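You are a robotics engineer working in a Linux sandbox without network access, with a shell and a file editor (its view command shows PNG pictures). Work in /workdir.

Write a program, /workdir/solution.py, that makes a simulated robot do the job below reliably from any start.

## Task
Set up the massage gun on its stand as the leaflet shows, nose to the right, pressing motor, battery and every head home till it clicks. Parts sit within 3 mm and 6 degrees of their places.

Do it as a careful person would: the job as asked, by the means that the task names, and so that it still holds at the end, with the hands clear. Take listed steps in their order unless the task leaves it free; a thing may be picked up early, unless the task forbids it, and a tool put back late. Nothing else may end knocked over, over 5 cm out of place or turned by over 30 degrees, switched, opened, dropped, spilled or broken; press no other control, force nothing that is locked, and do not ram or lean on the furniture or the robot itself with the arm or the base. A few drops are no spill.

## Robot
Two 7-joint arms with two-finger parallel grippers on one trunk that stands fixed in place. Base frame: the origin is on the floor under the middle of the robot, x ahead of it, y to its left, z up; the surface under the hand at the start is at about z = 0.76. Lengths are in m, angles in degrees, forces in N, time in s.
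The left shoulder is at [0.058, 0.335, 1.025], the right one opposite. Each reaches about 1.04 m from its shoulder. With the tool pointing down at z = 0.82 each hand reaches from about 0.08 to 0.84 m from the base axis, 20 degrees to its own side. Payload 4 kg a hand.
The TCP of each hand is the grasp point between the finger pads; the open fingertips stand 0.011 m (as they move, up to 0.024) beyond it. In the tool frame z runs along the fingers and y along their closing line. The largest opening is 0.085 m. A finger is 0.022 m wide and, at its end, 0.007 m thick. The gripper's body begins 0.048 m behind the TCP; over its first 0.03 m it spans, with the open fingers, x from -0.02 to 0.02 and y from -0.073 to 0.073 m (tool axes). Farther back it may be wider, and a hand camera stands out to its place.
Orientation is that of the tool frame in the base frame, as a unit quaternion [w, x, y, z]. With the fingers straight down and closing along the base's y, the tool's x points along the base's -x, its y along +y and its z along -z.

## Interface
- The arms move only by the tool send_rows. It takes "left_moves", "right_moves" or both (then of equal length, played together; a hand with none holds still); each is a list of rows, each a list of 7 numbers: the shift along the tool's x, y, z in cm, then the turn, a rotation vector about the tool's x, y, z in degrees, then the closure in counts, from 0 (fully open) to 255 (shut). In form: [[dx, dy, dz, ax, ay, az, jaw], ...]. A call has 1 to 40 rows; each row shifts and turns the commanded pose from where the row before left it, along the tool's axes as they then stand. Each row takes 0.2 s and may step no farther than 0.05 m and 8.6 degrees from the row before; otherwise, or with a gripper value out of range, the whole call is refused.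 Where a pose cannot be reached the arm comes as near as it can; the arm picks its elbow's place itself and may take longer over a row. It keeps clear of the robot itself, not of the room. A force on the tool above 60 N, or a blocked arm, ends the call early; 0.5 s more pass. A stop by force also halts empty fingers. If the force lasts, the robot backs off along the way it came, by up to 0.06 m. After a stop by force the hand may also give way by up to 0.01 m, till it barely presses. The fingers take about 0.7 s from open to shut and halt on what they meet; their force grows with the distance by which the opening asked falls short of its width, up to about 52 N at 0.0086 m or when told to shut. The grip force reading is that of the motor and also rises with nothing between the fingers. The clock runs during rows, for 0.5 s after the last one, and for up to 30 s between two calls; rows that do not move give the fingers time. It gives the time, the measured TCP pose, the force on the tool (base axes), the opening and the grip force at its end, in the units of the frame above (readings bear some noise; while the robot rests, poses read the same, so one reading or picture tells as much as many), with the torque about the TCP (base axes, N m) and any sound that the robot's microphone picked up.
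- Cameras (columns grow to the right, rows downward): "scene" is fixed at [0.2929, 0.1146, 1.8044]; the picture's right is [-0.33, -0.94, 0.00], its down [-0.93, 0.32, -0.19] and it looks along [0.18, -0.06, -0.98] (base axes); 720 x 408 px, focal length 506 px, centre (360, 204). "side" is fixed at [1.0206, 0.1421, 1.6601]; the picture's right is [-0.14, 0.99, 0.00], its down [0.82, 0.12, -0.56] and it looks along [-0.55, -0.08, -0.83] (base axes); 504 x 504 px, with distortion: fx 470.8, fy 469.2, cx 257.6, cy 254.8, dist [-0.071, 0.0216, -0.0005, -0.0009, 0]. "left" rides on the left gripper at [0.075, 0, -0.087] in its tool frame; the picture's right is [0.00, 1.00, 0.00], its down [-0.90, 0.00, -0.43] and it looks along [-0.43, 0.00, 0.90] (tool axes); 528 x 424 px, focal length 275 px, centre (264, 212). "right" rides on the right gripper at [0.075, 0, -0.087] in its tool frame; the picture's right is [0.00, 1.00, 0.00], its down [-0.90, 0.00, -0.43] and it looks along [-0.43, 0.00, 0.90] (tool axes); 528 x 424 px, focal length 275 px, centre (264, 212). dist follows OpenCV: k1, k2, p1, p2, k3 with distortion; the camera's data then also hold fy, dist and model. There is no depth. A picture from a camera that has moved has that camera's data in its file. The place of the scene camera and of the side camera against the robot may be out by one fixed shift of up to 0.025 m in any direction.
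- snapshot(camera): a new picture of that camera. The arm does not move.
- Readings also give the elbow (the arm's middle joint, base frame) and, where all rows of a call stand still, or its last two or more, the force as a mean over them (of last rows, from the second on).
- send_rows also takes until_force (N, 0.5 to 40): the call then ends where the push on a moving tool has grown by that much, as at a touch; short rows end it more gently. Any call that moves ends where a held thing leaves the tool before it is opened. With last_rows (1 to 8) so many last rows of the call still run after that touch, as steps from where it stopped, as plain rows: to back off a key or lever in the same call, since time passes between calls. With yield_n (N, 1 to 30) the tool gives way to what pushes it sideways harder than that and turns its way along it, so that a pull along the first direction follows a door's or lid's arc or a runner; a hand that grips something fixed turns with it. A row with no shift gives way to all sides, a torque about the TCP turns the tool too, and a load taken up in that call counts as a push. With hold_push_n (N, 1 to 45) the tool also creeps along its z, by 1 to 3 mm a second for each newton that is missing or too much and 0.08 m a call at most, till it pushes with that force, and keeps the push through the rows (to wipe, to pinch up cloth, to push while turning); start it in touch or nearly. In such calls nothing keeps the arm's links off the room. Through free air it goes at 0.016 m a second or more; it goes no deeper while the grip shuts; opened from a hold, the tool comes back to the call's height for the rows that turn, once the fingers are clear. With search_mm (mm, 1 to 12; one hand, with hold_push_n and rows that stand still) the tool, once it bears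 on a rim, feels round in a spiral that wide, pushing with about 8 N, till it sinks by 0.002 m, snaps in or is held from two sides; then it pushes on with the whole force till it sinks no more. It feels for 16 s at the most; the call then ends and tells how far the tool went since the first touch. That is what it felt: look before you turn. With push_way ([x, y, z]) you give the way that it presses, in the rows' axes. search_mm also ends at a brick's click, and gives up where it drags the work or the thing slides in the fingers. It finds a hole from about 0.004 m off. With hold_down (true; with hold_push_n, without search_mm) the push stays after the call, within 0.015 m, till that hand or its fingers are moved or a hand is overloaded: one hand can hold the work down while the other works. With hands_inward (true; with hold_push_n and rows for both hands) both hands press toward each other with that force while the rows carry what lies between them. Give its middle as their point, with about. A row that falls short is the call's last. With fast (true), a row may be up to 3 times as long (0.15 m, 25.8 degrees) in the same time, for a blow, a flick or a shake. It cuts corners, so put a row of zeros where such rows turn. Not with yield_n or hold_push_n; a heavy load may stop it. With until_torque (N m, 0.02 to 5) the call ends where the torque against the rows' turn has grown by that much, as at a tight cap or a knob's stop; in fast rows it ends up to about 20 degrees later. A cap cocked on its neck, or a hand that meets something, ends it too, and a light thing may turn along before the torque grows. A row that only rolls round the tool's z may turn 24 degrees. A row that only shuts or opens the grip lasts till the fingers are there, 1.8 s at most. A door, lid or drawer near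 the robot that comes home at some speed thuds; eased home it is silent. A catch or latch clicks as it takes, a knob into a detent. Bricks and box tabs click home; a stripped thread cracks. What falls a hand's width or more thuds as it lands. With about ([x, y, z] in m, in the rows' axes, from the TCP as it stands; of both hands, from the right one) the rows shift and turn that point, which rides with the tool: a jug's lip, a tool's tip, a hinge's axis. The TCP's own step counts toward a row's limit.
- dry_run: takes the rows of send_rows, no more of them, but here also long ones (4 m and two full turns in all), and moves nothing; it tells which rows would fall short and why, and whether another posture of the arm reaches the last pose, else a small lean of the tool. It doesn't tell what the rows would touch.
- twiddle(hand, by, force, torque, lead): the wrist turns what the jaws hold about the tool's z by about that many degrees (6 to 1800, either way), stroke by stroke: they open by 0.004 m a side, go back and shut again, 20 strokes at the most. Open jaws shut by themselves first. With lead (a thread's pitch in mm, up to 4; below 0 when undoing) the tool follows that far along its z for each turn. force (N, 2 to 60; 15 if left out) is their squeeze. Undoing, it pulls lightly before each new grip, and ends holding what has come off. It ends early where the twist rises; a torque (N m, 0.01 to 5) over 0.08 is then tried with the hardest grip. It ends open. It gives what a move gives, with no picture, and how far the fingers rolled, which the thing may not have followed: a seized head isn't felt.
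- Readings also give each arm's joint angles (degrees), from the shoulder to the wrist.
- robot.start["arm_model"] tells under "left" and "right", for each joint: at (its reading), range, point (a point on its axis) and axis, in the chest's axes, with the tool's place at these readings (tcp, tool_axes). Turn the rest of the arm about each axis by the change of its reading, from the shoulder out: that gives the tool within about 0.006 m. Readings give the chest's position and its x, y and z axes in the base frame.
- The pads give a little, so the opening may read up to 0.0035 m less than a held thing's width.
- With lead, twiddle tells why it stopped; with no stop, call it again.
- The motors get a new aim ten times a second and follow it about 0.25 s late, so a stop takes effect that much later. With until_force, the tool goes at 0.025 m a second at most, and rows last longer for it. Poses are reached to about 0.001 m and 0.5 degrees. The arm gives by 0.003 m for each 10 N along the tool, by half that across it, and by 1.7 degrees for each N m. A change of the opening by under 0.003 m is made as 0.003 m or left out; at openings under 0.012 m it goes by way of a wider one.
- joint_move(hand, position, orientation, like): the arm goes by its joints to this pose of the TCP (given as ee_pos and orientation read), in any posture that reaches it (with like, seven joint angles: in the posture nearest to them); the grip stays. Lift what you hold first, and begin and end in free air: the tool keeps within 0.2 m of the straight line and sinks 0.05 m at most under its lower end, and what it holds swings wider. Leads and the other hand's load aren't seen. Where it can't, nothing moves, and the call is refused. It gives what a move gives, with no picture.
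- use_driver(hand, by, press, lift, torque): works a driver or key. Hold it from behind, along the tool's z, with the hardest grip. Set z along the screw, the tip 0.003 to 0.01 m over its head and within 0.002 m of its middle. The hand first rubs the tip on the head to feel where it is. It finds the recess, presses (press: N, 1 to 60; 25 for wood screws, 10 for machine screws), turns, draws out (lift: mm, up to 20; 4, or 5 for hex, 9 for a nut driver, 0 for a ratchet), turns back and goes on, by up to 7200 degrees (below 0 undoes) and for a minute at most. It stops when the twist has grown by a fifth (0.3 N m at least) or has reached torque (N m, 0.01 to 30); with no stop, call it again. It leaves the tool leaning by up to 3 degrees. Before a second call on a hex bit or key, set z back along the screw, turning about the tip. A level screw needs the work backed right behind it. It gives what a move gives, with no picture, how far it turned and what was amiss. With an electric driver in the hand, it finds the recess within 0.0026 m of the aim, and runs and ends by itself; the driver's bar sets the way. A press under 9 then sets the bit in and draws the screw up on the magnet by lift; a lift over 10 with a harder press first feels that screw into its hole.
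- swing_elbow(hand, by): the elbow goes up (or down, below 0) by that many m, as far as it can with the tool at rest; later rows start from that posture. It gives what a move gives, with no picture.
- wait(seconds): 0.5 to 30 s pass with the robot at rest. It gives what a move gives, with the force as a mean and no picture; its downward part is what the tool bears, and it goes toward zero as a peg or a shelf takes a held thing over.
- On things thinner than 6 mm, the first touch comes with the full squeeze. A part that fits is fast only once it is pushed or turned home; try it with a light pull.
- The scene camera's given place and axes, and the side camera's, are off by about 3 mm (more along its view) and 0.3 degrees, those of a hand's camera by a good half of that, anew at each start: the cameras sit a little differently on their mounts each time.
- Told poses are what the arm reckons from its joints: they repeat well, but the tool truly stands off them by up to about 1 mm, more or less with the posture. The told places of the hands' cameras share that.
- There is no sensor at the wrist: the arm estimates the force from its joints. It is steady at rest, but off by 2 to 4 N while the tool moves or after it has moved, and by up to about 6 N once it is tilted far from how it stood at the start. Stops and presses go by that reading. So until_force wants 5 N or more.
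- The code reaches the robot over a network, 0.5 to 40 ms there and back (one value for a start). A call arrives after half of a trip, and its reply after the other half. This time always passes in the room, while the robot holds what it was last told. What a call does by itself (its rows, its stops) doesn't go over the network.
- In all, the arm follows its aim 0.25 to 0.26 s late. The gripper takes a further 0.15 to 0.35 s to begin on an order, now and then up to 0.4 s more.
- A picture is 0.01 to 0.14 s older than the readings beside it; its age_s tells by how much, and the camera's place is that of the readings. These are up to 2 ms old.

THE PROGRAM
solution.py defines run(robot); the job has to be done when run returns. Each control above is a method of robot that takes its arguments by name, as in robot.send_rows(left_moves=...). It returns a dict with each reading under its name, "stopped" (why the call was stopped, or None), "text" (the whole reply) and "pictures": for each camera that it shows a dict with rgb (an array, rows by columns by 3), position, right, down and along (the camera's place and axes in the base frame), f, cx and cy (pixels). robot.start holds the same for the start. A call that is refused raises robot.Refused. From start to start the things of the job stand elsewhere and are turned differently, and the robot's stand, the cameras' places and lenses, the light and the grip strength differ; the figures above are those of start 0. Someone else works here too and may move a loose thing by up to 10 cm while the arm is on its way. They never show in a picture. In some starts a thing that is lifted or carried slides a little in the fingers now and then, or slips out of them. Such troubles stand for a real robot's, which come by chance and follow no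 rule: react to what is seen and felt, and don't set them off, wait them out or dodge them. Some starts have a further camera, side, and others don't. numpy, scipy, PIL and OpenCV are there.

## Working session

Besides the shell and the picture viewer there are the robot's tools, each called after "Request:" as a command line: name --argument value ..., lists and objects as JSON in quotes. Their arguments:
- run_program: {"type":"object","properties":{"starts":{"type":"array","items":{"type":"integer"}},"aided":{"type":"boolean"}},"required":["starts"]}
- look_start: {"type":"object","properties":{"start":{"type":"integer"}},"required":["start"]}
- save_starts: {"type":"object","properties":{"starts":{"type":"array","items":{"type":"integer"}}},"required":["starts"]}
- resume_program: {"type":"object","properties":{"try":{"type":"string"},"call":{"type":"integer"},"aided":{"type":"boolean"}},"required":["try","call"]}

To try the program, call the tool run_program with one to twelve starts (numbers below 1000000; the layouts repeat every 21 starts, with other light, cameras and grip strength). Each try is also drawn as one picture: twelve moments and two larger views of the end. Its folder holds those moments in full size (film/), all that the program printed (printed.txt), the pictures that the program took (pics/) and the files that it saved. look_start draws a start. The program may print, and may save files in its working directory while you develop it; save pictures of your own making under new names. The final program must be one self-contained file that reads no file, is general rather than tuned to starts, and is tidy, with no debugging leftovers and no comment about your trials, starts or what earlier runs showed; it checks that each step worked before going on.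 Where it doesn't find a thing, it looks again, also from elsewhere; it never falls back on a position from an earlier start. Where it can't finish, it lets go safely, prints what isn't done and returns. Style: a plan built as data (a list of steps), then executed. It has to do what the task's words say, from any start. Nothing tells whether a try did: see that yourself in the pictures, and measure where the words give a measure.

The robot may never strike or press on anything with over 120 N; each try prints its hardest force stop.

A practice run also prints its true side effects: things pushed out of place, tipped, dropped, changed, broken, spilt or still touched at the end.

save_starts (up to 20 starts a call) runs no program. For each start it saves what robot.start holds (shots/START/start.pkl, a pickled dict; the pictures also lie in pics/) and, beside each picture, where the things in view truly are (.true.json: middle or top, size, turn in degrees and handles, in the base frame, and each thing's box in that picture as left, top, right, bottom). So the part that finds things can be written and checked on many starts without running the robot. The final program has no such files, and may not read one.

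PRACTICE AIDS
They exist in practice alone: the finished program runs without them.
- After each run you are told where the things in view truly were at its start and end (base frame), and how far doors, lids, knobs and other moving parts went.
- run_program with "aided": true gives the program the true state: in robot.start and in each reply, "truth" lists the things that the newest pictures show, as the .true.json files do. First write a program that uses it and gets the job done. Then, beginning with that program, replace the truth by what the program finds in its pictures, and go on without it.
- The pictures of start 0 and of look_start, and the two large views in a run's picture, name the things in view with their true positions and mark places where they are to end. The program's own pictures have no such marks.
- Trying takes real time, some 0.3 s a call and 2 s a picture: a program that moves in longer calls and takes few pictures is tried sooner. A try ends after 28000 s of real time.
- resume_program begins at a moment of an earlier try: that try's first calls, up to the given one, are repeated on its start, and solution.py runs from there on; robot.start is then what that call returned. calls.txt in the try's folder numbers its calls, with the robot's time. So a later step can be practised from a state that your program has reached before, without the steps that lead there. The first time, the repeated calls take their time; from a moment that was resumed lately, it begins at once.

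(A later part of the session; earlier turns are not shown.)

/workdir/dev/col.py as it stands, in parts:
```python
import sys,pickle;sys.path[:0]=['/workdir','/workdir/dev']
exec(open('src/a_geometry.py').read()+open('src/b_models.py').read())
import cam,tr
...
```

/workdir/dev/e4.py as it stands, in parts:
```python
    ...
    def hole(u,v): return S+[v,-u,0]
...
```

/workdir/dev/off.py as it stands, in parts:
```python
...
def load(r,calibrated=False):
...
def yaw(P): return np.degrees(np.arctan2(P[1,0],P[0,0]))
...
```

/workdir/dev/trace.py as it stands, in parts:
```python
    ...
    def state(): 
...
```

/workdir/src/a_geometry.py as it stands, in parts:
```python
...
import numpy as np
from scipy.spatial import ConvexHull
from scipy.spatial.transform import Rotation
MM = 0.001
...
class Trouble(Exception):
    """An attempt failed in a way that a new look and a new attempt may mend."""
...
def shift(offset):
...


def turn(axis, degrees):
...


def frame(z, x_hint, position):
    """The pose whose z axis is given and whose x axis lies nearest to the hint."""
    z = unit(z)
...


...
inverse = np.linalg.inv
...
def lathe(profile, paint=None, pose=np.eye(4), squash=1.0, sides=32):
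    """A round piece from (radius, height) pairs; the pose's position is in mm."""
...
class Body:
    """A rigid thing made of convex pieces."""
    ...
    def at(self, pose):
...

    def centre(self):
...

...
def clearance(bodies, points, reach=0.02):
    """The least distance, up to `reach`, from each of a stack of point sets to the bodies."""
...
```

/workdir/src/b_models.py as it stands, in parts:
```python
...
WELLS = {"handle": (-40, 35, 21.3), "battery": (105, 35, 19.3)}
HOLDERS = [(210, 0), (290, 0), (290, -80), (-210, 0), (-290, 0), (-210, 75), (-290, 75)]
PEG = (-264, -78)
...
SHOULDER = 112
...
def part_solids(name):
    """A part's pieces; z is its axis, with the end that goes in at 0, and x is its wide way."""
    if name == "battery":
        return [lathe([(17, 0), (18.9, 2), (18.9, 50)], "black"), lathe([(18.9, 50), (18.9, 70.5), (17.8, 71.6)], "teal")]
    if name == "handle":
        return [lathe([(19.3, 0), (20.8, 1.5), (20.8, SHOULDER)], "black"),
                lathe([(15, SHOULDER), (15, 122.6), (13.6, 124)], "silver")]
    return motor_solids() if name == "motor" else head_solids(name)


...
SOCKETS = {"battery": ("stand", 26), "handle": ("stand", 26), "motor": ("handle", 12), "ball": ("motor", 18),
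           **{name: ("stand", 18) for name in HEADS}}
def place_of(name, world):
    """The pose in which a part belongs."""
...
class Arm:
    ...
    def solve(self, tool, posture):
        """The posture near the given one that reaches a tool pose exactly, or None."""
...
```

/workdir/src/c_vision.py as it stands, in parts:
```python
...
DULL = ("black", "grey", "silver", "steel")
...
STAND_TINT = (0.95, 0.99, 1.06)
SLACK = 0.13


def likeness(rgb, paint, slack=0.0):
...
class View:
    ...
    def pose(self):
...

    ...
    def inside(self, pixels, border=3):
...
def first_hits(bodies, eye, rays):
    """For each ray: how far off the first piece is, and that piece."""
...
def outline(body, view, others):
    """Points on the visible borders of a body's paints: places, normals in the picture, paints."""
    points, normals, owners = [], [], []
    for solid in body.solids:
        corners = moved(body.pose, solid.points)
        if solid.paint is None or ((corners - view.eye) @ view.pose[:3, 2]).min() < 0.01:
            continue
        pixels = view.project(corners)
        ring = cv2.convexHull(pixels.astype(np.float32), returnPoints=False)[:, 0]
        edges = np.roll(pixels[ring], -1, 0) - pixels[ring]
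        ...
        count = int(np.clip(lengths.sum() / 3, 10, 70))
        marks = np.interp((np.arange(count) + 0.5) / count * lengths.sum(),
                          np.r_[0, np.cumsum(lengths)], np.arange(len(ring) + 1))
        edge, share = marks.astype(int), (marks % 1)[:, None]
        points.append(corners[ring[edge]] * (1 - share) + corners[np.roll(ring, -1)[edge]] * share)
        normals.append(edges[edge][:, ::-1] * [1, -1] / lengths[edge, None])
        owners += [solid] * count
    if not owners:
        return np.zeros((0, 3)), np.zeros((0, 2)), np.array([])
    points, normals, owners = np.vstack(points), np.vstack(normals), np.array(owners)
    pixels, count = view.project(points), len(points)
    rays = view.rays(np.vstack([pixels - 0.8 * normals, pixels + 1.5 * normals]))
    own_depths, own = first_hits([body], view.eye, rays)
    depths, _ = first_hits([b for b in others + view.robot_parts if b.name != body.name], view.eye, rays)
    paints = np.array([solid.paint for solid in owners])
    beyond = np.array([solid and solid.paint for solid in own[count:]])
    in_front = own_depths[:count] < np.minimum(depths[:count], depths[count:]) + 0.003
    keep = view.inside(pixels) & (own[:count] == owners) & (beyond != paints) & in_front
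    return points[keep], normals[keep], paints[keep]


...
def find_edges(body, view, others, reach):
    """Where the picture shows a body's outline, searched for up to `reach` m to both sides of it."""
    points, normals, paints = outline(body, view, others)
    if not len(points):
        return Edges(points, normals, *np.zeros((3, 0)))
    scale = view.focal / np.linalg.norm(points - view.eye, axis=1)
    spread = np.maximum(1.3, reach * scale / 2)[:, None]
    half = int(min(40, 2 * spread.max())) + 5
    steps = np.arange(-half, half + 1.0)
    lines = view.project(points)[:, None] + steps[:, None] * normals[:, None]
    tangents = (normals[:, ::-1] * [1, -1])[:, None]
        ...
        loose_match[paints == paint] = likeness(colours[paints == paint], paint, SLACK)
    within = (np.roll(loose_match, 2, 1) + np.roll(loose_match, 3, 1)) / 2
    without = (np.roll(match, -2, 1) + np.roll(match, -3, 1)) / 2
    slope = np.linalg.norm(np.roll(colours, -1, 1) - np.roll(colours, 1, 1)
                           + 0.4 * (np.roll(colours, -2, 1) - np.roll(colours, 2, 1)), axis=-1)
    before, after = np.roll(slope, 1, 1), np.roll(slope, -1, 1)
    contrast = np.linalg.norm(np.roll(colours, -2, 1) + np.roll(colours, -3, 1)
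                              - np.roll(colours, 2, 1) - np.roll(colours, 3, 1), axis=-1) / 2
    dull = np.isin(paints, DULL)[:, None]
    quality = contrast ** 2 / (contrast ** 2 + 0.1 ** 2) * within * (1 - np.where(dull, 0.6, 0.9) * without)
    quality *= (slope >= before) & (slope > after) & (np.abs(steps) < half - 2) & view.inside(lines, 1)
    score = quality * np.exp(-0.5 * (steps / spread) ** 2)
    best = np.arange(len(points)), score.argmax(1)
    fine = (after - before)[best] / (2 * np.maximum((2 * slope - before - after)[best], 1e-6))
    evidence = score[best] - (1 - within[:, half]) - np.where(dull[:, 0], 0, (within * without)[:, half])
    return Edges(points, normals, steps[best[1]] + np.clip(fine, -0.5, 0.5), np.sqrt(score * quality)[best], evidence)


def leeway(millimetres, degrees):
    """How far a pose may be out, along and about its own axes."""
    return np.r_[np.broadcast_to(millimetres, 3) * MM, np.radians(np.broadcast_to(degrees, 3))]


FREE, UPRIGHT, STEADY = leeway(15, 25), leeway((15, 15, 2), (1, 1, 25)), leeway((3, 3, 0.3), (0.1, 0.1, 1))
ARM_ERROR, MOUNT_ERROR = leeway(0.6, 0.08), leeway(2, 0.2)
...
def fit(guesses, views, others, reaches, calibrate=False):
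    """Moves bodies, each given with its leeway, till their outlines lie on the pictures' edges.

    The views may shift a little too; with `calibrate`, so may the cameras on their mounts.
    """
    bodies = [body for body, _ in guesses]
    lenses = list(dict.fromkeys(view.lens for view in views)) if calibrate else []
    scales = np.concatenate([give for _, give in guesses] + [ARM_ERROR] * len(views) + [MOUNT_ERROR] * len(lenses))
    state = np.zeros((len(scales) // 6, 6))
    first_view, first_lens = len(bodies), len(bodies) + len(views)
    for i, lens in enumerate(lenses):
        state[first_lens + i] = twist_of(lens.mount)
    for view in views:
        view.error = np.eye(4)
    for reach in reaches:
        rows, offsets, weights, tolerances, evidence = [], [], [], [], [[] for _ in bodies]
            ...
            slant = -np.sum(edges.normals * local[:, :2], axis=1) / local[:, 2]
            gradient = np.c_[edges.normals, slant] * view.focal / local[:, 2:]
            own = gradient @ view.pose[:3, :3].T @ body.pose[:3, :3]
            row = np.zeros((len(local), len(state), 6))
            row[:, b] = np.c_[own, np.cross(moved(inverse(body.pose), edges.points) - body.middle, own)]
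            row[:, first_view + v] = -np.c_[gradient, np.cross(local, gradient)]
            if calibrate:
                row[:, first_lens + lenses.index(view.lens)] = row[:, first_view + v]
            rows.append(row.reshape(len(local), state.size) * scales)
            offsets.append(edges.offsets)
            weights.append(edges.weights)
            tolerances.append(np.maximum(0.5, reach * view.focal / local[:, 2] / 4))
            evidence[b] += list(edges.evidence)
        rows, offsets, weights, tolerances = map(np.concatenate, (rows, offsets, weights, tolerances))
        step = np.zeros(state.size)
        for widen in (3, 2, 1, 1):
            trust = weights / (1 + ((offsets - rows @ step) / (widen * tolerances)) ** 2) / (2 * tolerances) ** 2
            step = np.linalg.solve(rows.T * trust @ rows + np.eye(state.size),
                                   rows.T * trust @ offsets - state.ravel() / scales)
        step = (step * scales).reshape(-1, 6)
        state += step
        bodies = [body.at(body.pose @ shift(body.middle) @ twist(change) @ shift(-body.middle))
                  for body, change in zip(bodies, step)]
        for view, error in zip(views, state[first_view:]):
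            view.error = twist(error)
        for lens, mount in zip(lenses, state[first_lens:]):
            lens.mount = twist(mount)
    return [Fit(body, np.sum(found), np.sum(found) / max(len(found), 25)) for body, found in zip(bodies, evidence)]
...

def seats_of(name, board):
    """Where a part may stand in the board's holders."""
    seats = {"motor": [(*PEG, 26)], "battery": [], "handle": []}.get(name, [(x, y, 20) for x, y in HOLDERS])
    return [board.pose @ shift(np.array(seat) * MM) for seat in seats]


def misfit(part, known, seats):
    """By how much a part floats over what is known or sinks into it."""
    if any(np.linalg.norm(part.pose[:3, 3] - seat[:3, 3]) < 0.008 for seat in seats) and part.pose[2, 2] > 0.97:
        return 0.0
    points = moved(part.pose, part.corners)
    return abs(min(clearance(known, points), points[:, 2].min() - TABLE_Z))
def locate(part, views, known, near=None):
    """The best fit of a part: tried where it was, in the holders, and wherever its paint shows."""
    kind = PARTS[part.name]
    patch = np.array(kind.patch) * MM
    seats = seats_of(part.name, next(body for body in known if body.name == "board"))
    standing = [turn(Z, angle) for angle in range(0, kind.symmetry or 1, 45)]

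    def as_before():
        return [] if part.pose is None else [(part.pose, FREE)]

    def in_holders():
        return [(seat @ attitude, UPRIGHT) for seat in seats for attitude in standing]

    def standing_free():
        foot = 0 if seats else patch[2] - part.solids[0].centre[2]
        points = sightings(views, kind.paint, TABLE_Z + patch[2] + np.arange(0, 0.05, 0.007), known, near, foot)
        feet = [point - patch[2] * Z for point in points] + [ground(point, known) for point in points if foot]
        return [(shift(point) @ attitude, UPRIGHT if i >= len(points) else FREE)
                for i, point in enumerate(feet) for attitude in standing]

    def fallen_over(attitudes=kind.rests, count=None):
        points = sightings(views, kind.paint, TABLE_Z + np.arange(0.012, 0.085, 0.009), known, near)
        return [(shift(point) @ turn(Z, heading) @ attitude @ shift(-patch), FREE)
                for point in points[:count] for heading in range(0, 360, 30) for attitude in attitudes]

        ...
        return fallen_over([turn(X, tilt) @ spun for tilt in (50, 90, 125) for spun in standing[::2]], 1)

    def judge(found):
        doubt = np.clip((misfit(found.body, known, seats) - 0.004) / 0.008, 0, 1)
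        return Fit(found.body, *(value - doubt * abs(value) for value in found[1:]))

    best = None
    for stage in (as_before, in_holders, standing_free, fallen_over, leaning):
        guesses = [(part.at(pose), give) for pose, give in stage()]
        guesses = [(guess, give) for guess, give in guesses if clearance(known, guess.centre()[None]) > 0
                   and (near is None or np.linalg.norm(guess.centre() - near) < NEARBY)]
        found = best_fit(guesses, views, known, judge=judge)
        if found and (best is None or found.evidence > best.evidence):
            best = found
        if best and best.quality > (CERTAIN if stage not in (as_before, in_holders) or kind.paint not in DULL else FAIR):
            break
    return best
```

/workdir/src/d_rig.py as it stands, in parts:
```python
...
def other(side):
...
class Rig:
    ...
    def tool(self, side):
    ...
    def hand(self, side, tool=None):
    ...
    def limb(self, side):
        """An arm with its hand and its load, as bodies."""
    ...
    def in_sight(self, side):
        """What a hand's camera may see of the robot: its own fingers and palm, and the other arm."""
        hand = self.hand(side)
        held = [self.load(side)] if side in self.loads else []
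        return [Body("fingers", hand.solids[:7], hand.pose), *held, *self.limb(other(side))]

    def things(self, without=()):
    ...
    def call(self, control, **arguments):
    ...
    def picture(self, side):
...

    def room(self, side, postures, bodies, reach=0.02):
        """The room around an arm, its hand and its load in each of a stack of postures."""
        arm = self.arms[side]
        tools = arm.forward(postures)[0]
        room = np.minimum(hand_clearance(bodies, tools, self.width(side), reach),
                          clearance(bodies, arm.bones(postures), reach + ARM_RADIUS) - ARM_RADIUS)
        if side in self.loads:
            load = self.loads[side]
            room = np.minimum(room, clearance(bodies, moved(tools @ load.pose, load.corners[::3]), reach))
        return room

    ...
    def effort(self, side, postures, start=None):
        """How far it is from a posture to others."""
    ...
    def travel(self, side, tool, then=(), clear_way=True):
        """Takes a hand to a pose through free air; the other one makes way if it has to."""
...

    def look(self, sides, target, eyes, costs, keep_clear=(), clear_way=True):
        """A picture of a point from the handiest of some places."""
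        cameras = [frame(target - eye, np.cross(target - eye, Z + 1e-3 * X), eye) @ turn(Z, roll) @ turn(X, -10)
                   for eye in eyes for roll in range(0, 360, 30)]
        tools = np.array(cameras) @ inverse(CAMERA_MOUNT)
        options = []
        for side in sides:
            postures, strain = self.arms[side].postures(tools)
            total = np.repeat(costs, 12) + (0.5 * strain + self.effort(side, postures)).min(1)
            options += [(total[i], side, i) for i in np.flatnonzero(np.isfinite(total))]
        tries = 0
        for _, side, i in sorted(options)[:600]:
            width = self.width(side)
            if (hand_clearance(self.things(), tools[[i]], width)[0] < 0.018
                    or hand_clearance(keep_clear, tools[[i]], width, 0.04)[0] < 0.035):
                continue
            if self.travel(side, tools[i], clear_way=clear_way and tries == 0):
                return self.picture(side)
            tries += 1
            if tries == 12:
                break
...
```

View /workdir/v/a.png

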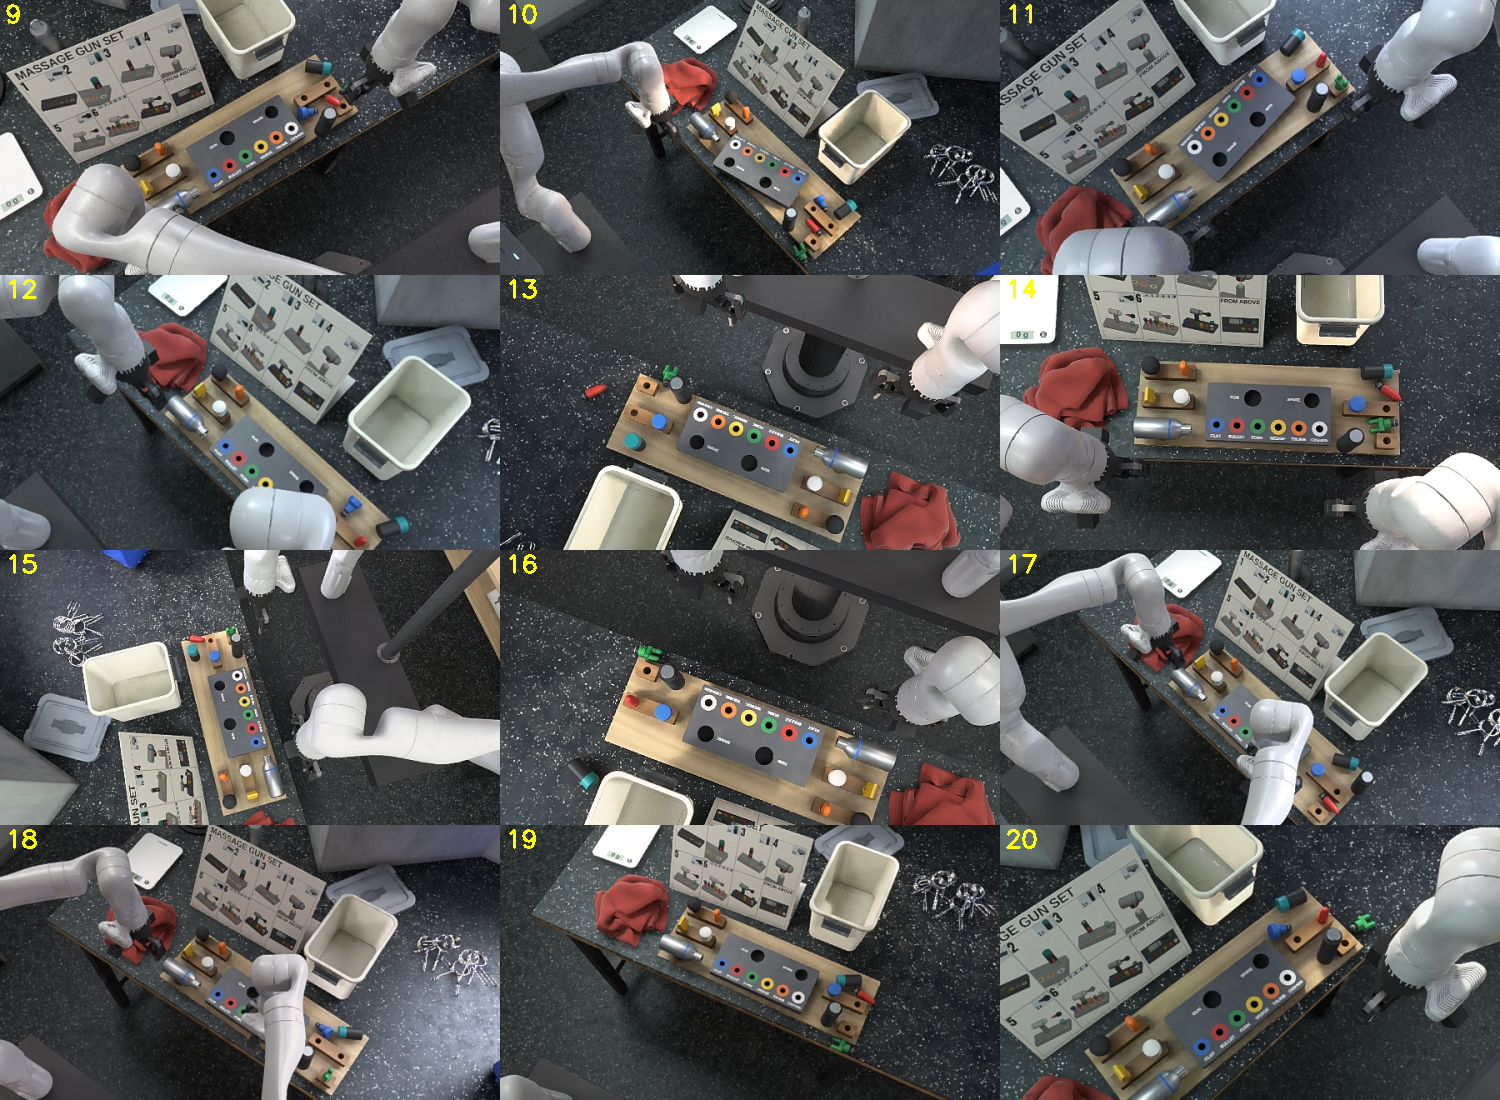

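```bash
cd /workdir && cp -r src /tmp/src_bak2 && python3 - <<'E'
import re
def sub(f,a,b):
    s=open(f).read();assert s.count(a)==1,(f,a,s.count(a));open(f,'w').write(s.replace(a,b))
A,B,C,D,G,F,J=['src/'+n for n in('a_geometry.py','b_models.py','c_vision.py','d_rig.py','e_grasp.py','f_eyes.py','g_job.py')]
sub(A,"from scipy.spatial import ConvexHull","from scipy.linalg import block_diag\nfrom scipy.spatial import ConvexHull")
sub(B,'''                lathe([(15, SHOULDER), (15, 122.6), (13.6, 124)], "silver")]''','''                lathe([(15, SHOULDER), (15, 122.6)], "steel"), lathe([(15, 122.6), (13.6, 124)], "silver")]''')
# outline
sub(C,'''    """Points on the visible borders of a body's paints: places, normals in the picture, paints."""''','''    """Points on the visible borders of a body's paints: places, normals in the picture, paints within and beyond.

    Borders against the same paint, and those in the deep shade of a finger, are left out.
    """''')
sub(C,"        return np.zeros((0, 3)), np.zeros((0, 2)), np.array([])","        return np.zeros((0, 3)), np.zeros((0, 2)), np.array([]), np.array([])")
sub(C,'''    depths, _ = first_hits([b for b in others + view.robot_parts if b.name != body.name], view.eye, rays)
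    paints = np.array([solid.paint for solid in owners])
    beyond = np.array([solid and solid.paint for solid in own[count:]])
    in_front = own_depths[:count] < np.minimum(depths[:count], depths[count:]) + 0.003
    keep = view.inside(pixels) & (own[:count] == owners) & (beyond != paints) & in_front
    return points[keep], normals[keep], paints[keep]
''','''    depths, foreign = first_hits([b for b in others + view.robot_parts if b.name != body.name], view.eye, rays)
    paints = np.array([solid.paint for solid in owners])
    beyond = np.array([solid and solid.paint for solid in np.where(own_depths < depths, own, foreign)[count:]])
    in_front = own_depths[:count] < np.minimum(depths[:count], depths[count:]) + 0.003
    lit = clearance([b for b in view.robot_parts if b.name == "hand"], points[:, None], 0.01) > SHADE
    keep = view.inside(pixels) & (own[:count] == owners) & (beyond != paints) & in_front & lit
    return points[keep], normals[keep], paints[keep], beyond[keep]
''')
sub(C,"SLACK = 0.13\n","SLACK = 0.13\nSHADE = 0.005\n")
sub(C,"    points, normals, paints = outline(body, view, others)","    points, normals, paints, beyond = outline(body, view, others)")
sub(C,"    dull = np.isin(paints, DULL)[:, None]\n","    dull = (np.isin(paints, DULL) | (paints == \"white\") & (beyond == \"grey\"))[:, None]\n")
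sub(D,'Body("fingers", hand.solids[:7], hand.pose)','Body("hand", hand.solids[:7], hand.pose)')
# matrices for leeway
sub(C,"    return np.r_[np.broadcast_to(millimetres, 3) * MM, np.radians(np.broadcast_to(degrees, 3))]","    return np.diag(np.r_[np.broadcast_to(millimetres, 3) * MM, np.radians(np.broadcast_to(degrees, 3))])")
sub(C,"    scales = np.concatenate([give for _, give in guesses] + [ARM_ERROR] * len(views) + [MOUNT_ERROR] * len(lenses))","    scales = block_diag(*[give for _, give in guesses], *[ARM_ERROR] * len(views), *[MOUNT_ERROR] * len(lenses))")
sub(C,"rows.append(row.reshape(len(local), state.size) * scales)","rows.append(row.reshape(len(local), state.size) @ scales)")
sub(C,"rows.T * trust @ offsets - state.ravel() / scales)\n        step = (step * scales).reshape(-1, 6)","rows.T * trust @ offsets - np.linalg.solve(scales, state.ravel()))\n        step = (scales @ step).reshape(-1, 6)")
# locate
sub(C,'''def seats_of(name, board):
    """Where a part may stand in the board's holders."""
    seats = {"motor": [(*PEG, 26)], "battery": [], "handle": []}.get(name, [(x, y, 20) for x, y in HOLDERS])
    return [board.pose @ shift(np.array(seat) * MM) for seat in seats]


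def misfit(part, known, seats):
    """By how much a part floats over what is known or sinks into it."""
    if any(np.linalg.norm(part.pose[:3, 3] - seat[:3, 3]) < 0.008 for seat in seats) and part.pose[2, 2] > 0.97:
        return 0.0
''','''def seats_of(name, known):
    """Where a part may stand: in the board's holders, or in its place but not pressed home."""
    world = {body.name: body for body in known}
    holders = {"motor": [(*PEG, 26)], "battery": [], "handle": []}.get(name, [(x, y, 20) for x, y in HOLDERS])
    seats = [world["board"].pose @ shift(np.array(holder) * MM) for holder in holders]
    if SOCKETS[name][0] in world:
        seats += [place_of(name, world) @ shift(rise * Z) for rise in (0, 0.008)]
    return [seat for seat in seats if seat[2, 2] > 0.97]


def settled(part):
    """A part and its leeway for a fit; one that stands about upright is taken to stand quite so."""
    if part.pose[2, 2] < 0.98:
        return part, FREE
    return part.at(frame(Z, part.pose[:3, 0], part.centre()) @ shift(-part.middle)), UPRIGHT


def misfit(part, known, seats):
    """By how much a part floats over what is known or sinks into it."""
    if any(np.linalg.norm(part.pose[:3, 3] - seat[:3, 3]) < 0.008 for seat in seats) and part.pose[2, 2] > 0.97:
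        return 0.0
''')
sub(C,'''    seats = seats_of(part.name, next(body for body in known if body.name == "board"))
''','''    seats = seats_of(part.name, known)
''')
sub(C,'''        return [] if part.pose is None else [(part.pose, FREE)]
''','''        return [] if part.pose is None else [settled(part)]
''')
sub(C,"        return [(seat @ attitude, UPRIGHT) for seat in seats for attitude in standing]","        return [(part.at(seat @ attitude), UPRIGHT) for seat in seats for attitude in standing]")
sub(C,"        foot = 0 if seats else patch[2] - part.solids[0].centre[2]","        foot = patch[2] - part.solids[0].centre[2] if part.name in WELLS else 0")
sub(C,"        return [(shift(point) @ attitude, UPRIGHT if i >= len(points) else FREE)","        return [(part.at(shift(point) @ attitude), UPRIGHT if i >= len(points) else FREE)")
sub(C,"        return [(shift(point) @ turn(Z, heading) @ attitude @ shift(-patch), FREE)","        return [(part.at(shift(point) @ turn(Z, heading) @ attitude @ shift(-patch)), FREE)")
sub(C,'''        guesses = [(part.at(pose), give) for pose, give in stage()]
        guesses = [(guess, give) for guess, give in guesses if clearance(known, guess.centre()[None]) > 0
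''','''        guesses = [(guess, give) for guess, give in stage() if clearance(known, guess.centre()[None]) > 0
''')
# look
s=open(D).read();i=s.index("        options = []\n        for side in sides:");
s=s[:i]+'''        options = []
        for side in sides:
            postures, strain = self.arms[side].postures(tools)
            totals = np.repeat(costs, 12)[:, None] + 0.5 * strain + self.effort(side, postures)
            best = np.arange(len(tools)), totals.argmin(1)
            order = [i for i in np.argsort(totals[best])[:900] if np.isfinite(totals[best][i])]
            free = self.free_places(side, postures[best][order], keep_clear, clear_way)
            options += [(totals[best][order[i]], side, order[i]) for i in itertools.islice(free, 6)]
        for number, (_, side, i) in enumerate(sorted(options)):
            if self.travel(side, tools[i], clear_way=clear_way and number < 2):
                return self.picture(side)
        raise Trouble("there is no place to look from")
'''
s=s.replace('''    def look(self, sides''','''    def free_places(self, side, postures, keep_clear, clear_way):
        """The numbers of the postures in which an arm has room all round."""
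        checks = [(self.things(), 0.018), (keep_clear, 0.035), ([] if clear_way else self.limb(other(side)), 0.035)]
        for first in range(0, len(postures), 30):
            numbers = np.arange(first, min(first + 30, len(postures)))
            for bodies, margin in checks:
                if len(numbers):
                    numbers = numbers[self.room(side, postures[numbers], bodies, margin + MM) > margin]
            yield from numbers

    def look(self, sides''')
open(D,'w').write(s)
sub(D,'''    def room(self, side, postures, bodies, reach=0.02):''','''    def feel(self, side, way, force):
        """Lets the held part, which bears on a rim, feel round for its hole."""
        self.call("send_rows", **{side + "_moves": [[0.0] * 6 + [self.jaws[side]]]}, hold_push_n=force, search_mm=4,
                  push_way=(way @ self.aims[side][:3, :3]).tolist())
        self.aims[side] = self.tool(side)

    def room(self, side, postures, bodies, reach=0.02):''')
E
cat dev/t11.py; grep -n "hold_push\|search_mm" dev/e*.py | head; sed -n 1,60p dev/e5.py
```

```text
exec(open('/workdir/dev/off.py').read())
# survey + close perception against the truth
for s in map(int,sys.argv[1:]):
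    rig,V,L=load(s);e=Eyes(rig);T=L['truth'] if s!=10 else L['worlds'][0]['truth']
    it=iter([[v for v in V if v.tag=='survey'][:6]]);e.overviews=lambda sc:next(it)
    cl=iter([[v for v in V if v.tag=='survey'][6:8],[v for v in V if v.tag=='survey'][8:10]]);e.close_views=lambda *a:next(cl)
    Q={};_loc=locate
    def loc(p,*a,**k):
        t=time.time();f=_loc(p,*a,**k);Q[p.name]=f.quality,time.time()-t;return f
    locate=loc;t=time.time();e.survey();locate=_loc;t=time.time()-t
    line=f'{s} t{t:.0f}'
    for n in EASIEST_FIRST:
        b=rig.world[n];cen=lambda b:moved(b.pose,[0.003,0,0.033]) if b.name=='motor' else b.centre()
        d=lambda b:np.linalg.norm(cen(b)-T[TN[n]]['centre'])*1000
        line+=f" | {n[:3]} {Q[n][0]:.2f} {d(b):.0f}"
        vs=[v for v in V if v.tag==n]
        if len(vs)==2 and (s,n)!=(10,'ball'):
            f=locate(b,vs,e.others(n),b.centre());rig.world[n]=f.body
            line+=f" {f.quality:.2f} {d(f.body):.1f}"+('!' if abs(angle_between(f.body.pose[:3,2],Z)-T[TN[n]]['tilt'])>3 else '')
    print(line,flush=True)
    pickle.dump(dict(world={n:b.pose for n,b in rig.world.items()},heaps={n:b.corners for n,b in rig.world.items() if n.startswith('heap')}),open(f'/tmp/W{s}.pkl','wb'))
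dev/e4.py:16:        b.last=r=robot.send_rows(**{h+'_moves':[[0,0,0,0,0,0,255]]*rows},hold_push_n=n,**kw)
dev/e4.py:24:            push(h,10,search_mm=5); tru(b,[name]); push(h,20); push(h,30); push(h,45)
dev/e5.py:55:    sh(h,[0,0,0],5,hold_push_n=8,search_mm=4,push_way=down)
dev/e5.py:56:    sh(h,[0,0,0],5,hold_push_n=15,push_way=down)
dev/e5.py:57:    sh(h,[0,0,0],5,hold_push_n=30,push_way=down)
def run(robot):
    b=Bot(robot)
    T={t['name']:t for t in robot.start['truth']}
    A={h:Arm(robot.start['arm_model'][h],np.array(robot.start['chest position'])) for h in ('left','right')}
    def show(tag,h):
        r=b.last; print(tag,r['time_s'],r[h+'_ee_pos'],'F',r[h+'_contact_force'],'M',r[h+'_moment'],'w',r[h+'_width'],'q',r[h+'_joint angles'],r['stopped'],extra(r))
    def jm(h,p,R,q0=None):
        q,e=A[h].ik(np.array(p),R,np.radians(q0 if q0 is not None else b.last[h+'_joint angles']),200)
        print('like',np.degrees(q).round(1),round(e,4))
        b.last=robot.joint_move(hand=h,position=list(map(float,p)),orientation=list(map(float,R2q(R))),like=np.degrees(q).tolist()); show('jm',h)
        print('   fk err',(A[h].fk(np.radians(b.last[h+'_joint angles']))[0]-b.pose(h)[0])*1000)
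    def sh(h,d,n=1,zeros=0,**kw):
        R=b.pose(h)[1]
        b.last=robot.send_rows(**{h+'_moves':[[*map(float,R.T@np.array(d)/10/n),0,0,0,b.jaw[h]]]*n+[[0,0,0,0,0,0,b.jaw[h]]]*zeros},**kw); show('sh %s %s'%(d,kw),h)
    h='right'
    jm(h,[0.5,-0.4,1.05],DOWN,[60,40,70,80,-30,80,60])
    sh(h,[0,0,0]); sh(h,[0,0,-100],4); sh(h,[0,0,0])
    for d in ([0.3,0,0],[0.3,0,0],[0,0.5,0],[0,0,0.5],[-0.5,-0.5,0]): sh(h,d)
    sh(h,[0,0,100],4)
    jm(h,[0.45,-0.45,1.05],rot(Y,-45)@DOWN,[0,30,0,90,0,60,180])
    jm(h,[0.45,-0.45,1.05],rot(Y,-45)@rot(Z,180)@DOWN,[0,30,0,90,0,60,0])
    sh(h,[50,0,-50],4)
    print(robot.dry_run(right_moves=[[0,0,5,0,0,0,0],[0,0,60,0,0,0,0]]))
    jm(h,[0.45,-0.5,1.1],DOWN,[0,20,0,90,0,70,150])
    # stand
    h='left'
    t=T['gun stand']; c=np.array(t['centre']); Rs=rot(Z,t['yaw']); 
    g=c+Rs@[-0.04,0.064,0]; g[2]=0.808
    R=rot(Z,t['yaw']-180)@DOWN
    jm(h,[g[0],g[1],0.95],R,[0,40,-30,70,20,70,-120])
    b.grip(h,jaw(0.03)); b.go(h,g+[0,0,0.04],R); b.snap(h); b.go(h,g,R); b.grip(h,255); show('held',h)
    sh(h,[0,0,15],2); tru(b,['gun stand']); b.snap('side')
    P=b.pose(h)[0]; R=b.pose(h)[1]; C=np.array([c[0],c[1],0]); C1=np.array([0.672,0.076,0])
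    sgn=1 if b.last[h+'_joint angles'][6]>0 else -1
    tot=(-90-t['yaw'])%360 if sgn>0 else -((t['yaw']+90)%360)
    rows=[];p0,R0=P,R
    for k in range(1,39):
        Q=rot(Z,tot*k/38); p1=Q@(P-C)+C+(C1-C)*min(1,k/8); R1=Q@R
        rows+=b.rows(p0,R0,p1,R1,255); p0,R0=p1,R1
    print(robot.dry_run(left_moves=rows)['text'])
    for k in (0,19):
        b.last=robot.send_rows(left_moves=rows[k:k+19]); show('turned',h); tru(b,['gun stand']); b.snap('side')
    sh(h,[0,0,-18],4,until_force=12)
    b.grip(h,jaw(0.03)); show('open',h); sh(h,[0,0,100],4); tru(b,['gun stand'])
    # a head, pressed with the different calls
    T2=tru(b,['gun stand']); t=T2['gun stand']; S=np.array(t['centre'])+[0,0,0.016]; Rs=rot(Z,t['yaw'])
    c=np.array(T['cushion head']['centre']); R=rot(Y,-30)@DOWN
    jm(h,[c[0],c[1],0.97],R,[-20,30,-40,90,20,70,160]); b.grip(h,jaw(0.06))
    p=np.array([c[0],c[1],0.83])-R[:,2]*0.012
    b.go(h,p+[0,0,0.04],R); b.go(h,p,R); b.grip(h,255); off=b.pose(h)[0]-[c[0],c[1],0.78]; sh(h,[0,0,100],4)
    p=S+Rs@[0.125,-0.035,0]+off
    b.go(h,p+[0,0,0.06],R); b.go(h,p+[0,0,0.005],R); b.go(h,p+[0,0,0.004],R); print('rim',p)
    sh(h,[0,0,-14],4,until_force=6)
    down=list(map(float,R.T@[0,0,-1]))
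    sh(h,[0,0,0],5,hold_push_n=8,search_mm=4,push_way=down)
    sh(h,[0,0,0],5,hold_push_n=15,push_way=down)
    sh(h,[0,0,0],5,hold_push_n=30,push_way=down)
    sh(h,[0,0,0],3); sh(h,[0,0,5],1,2); sh(h,[0,0,5],1,2); 
    b.grip(h,jaw(0.06)); show('open',h); sh(h,[0,0,0],3); sh(h,[0,0,50],2); tru(b,['cushion head','gun stand'])
    b.save()
```

```bash
cd /workdir && OMP_NUM_THREADS=1 python3 - <<'E'
exec(open('/workdir/dev/off.py').read())
for s in range(11):
    w=pickle.load(open(f'/tmp/W{s}.pkl','rb'))['world'];r=inverse(w['board'])@w['stand']
    print(s,r[:2,3]*1000,round(yaw(r),1),'board',w['board'][:2,3],round(yaw(w['board']),1))
E
```

```text
0 [ -0.1  -24.46] 0.0 board [0.58 0.04] -90.9
1 [  0.11 -24.37] -0.0 board [ 0.63 -0.03] -88.6
2 [ 14.   -37.18] -9.1 board [ 0.59 -0.01] -89.3
3 [ -0.18 -24.05] -0.0 board [ 0.64 -0.12] -89.6
4 [  1.02 -24.18] 0.0 board [ 0.63 -0.05] -87.6
5 [ -1.15 -24.08] -0.1 board [ 0.65 -0.02] -90.0
6 [  0.27 -24.35] -0.0 board [ 0.68 -0.06] -88.5
7 [  0.34 -24.28] -0.0 board [ 0.6  -0.07] -89.9
8 [  0.07 -24.18] -0.0 board [0.69 0.04] -88.3
9 [  0.08 -24.27] -0.0 board [0.65 0.09] -88.6
10 [-11.22 -33.08] -163.7 board [0.7  0.08] -90.2
```

Request:
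look_start --start 11

```text
time_s: 0.0
left_ee_pos: [0.4379, 0.1368, 1.124]
left_orientation: [0.0, 0.001, 1.0, 0.001]
left_contact_force: [0.0, 0.0, 0.0]
left_moment: [0.0, 0.0, 0.0]
left_width: 0.0852
left_gripper_force: 0.1
left_joint angles: [7.5, 17.4, -28.4, 73.5, 8.3, 91.1, 145.5]
left_elbow: [0.183, 0.3201, 1.427]
right_ee_pos: [0.4535, -0.2998, 1.1003]
right_orientation: [0.001, 0.001, 1.0, 0.0]
right_contact_force: [0.0, 0.0, 0.0]
right_moment: [0.0, 0.0, 0.0]
right_width: 0.0852
right_gripper_force: 0.1
right_joint angles: [-45.1, 31.4, -84.4, 82.4, 31.4, 93.4, 143.7]
right_elbow: [0.203, -0.4889, 1.3869]
chest position: [0.0, -0.0001, 1.0248]
chest axes: [[1.0, -0.0002, 0.0], [0.0002, 1.0, 0.0], [0.0, 0.0, 1.0]]
pictures: runs/012_start11/pics/000_scene.png, runs/012_start11/pics/000_right.png, runs/012_start11/pics/000_left.png, runs/012_start11/pics/000_side.png
```

View /workdir/runs/012_start11/pics/000_scene.png

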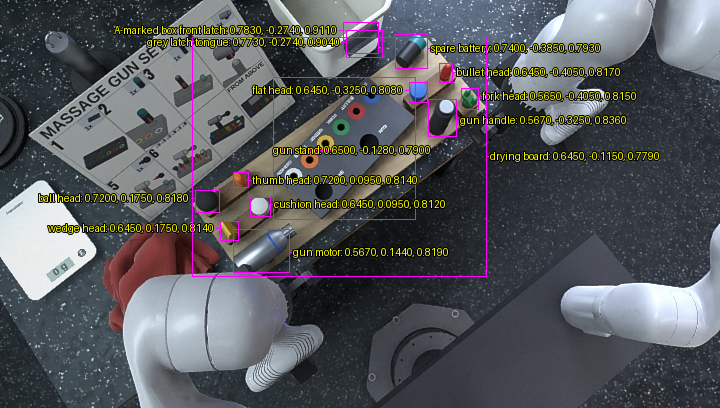

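```bash
cd /workdir && python3 - <<'E'
import json
for s in (11,10,2):
  T=json.load(open(f'shots/{s}/pics/000_scene.true.json'))
  T=T if isinstance(T,list) else T.get('things',T)
  print(s,[(t['name'],t.get('centre'),t.get('yaw')) for t in T if 'stand' in t['name'] or 'board' in t['name'] or 'place' in t['name']])
print([t['name'] for t in T]); print(T[0])
E
```

```text
11 [('gun stand', [0.65, -0.128, 0.79], 100.0), ('drying board', [0.645, -0.115, 0.779], -90.0)]
10 [('gun stand', [0.665, 0.087, 0.79], 106.0), ('drying board', [0.697, 0.076, 0.779], -90.0)]
2 [('gun stand', [0.556, -0.028, 0.79], -98.0), ('drying board', [0.594, -0.013, 0.779], -89.0)]
['gun stand', 'gun handle', 'gun motor', 'spare battery', 'flat head', 'bullet head', 'fork head', 'wedge head', 'thumb head', 'cushion head', 'ball head', 'grey latch tongue', 'A-marked box front latch', 'drying board', 'A-marked box']
{'name': 'gun stand', 'centre': [0.556, -0.028, 0.79], 'size': [0.304, 0.144, 0.032], 'yaw': -98.0, 'tilt': 0, 'foot_top_z': [0.774, 0.806], 'box': [281, 182, 410, 291]}
```

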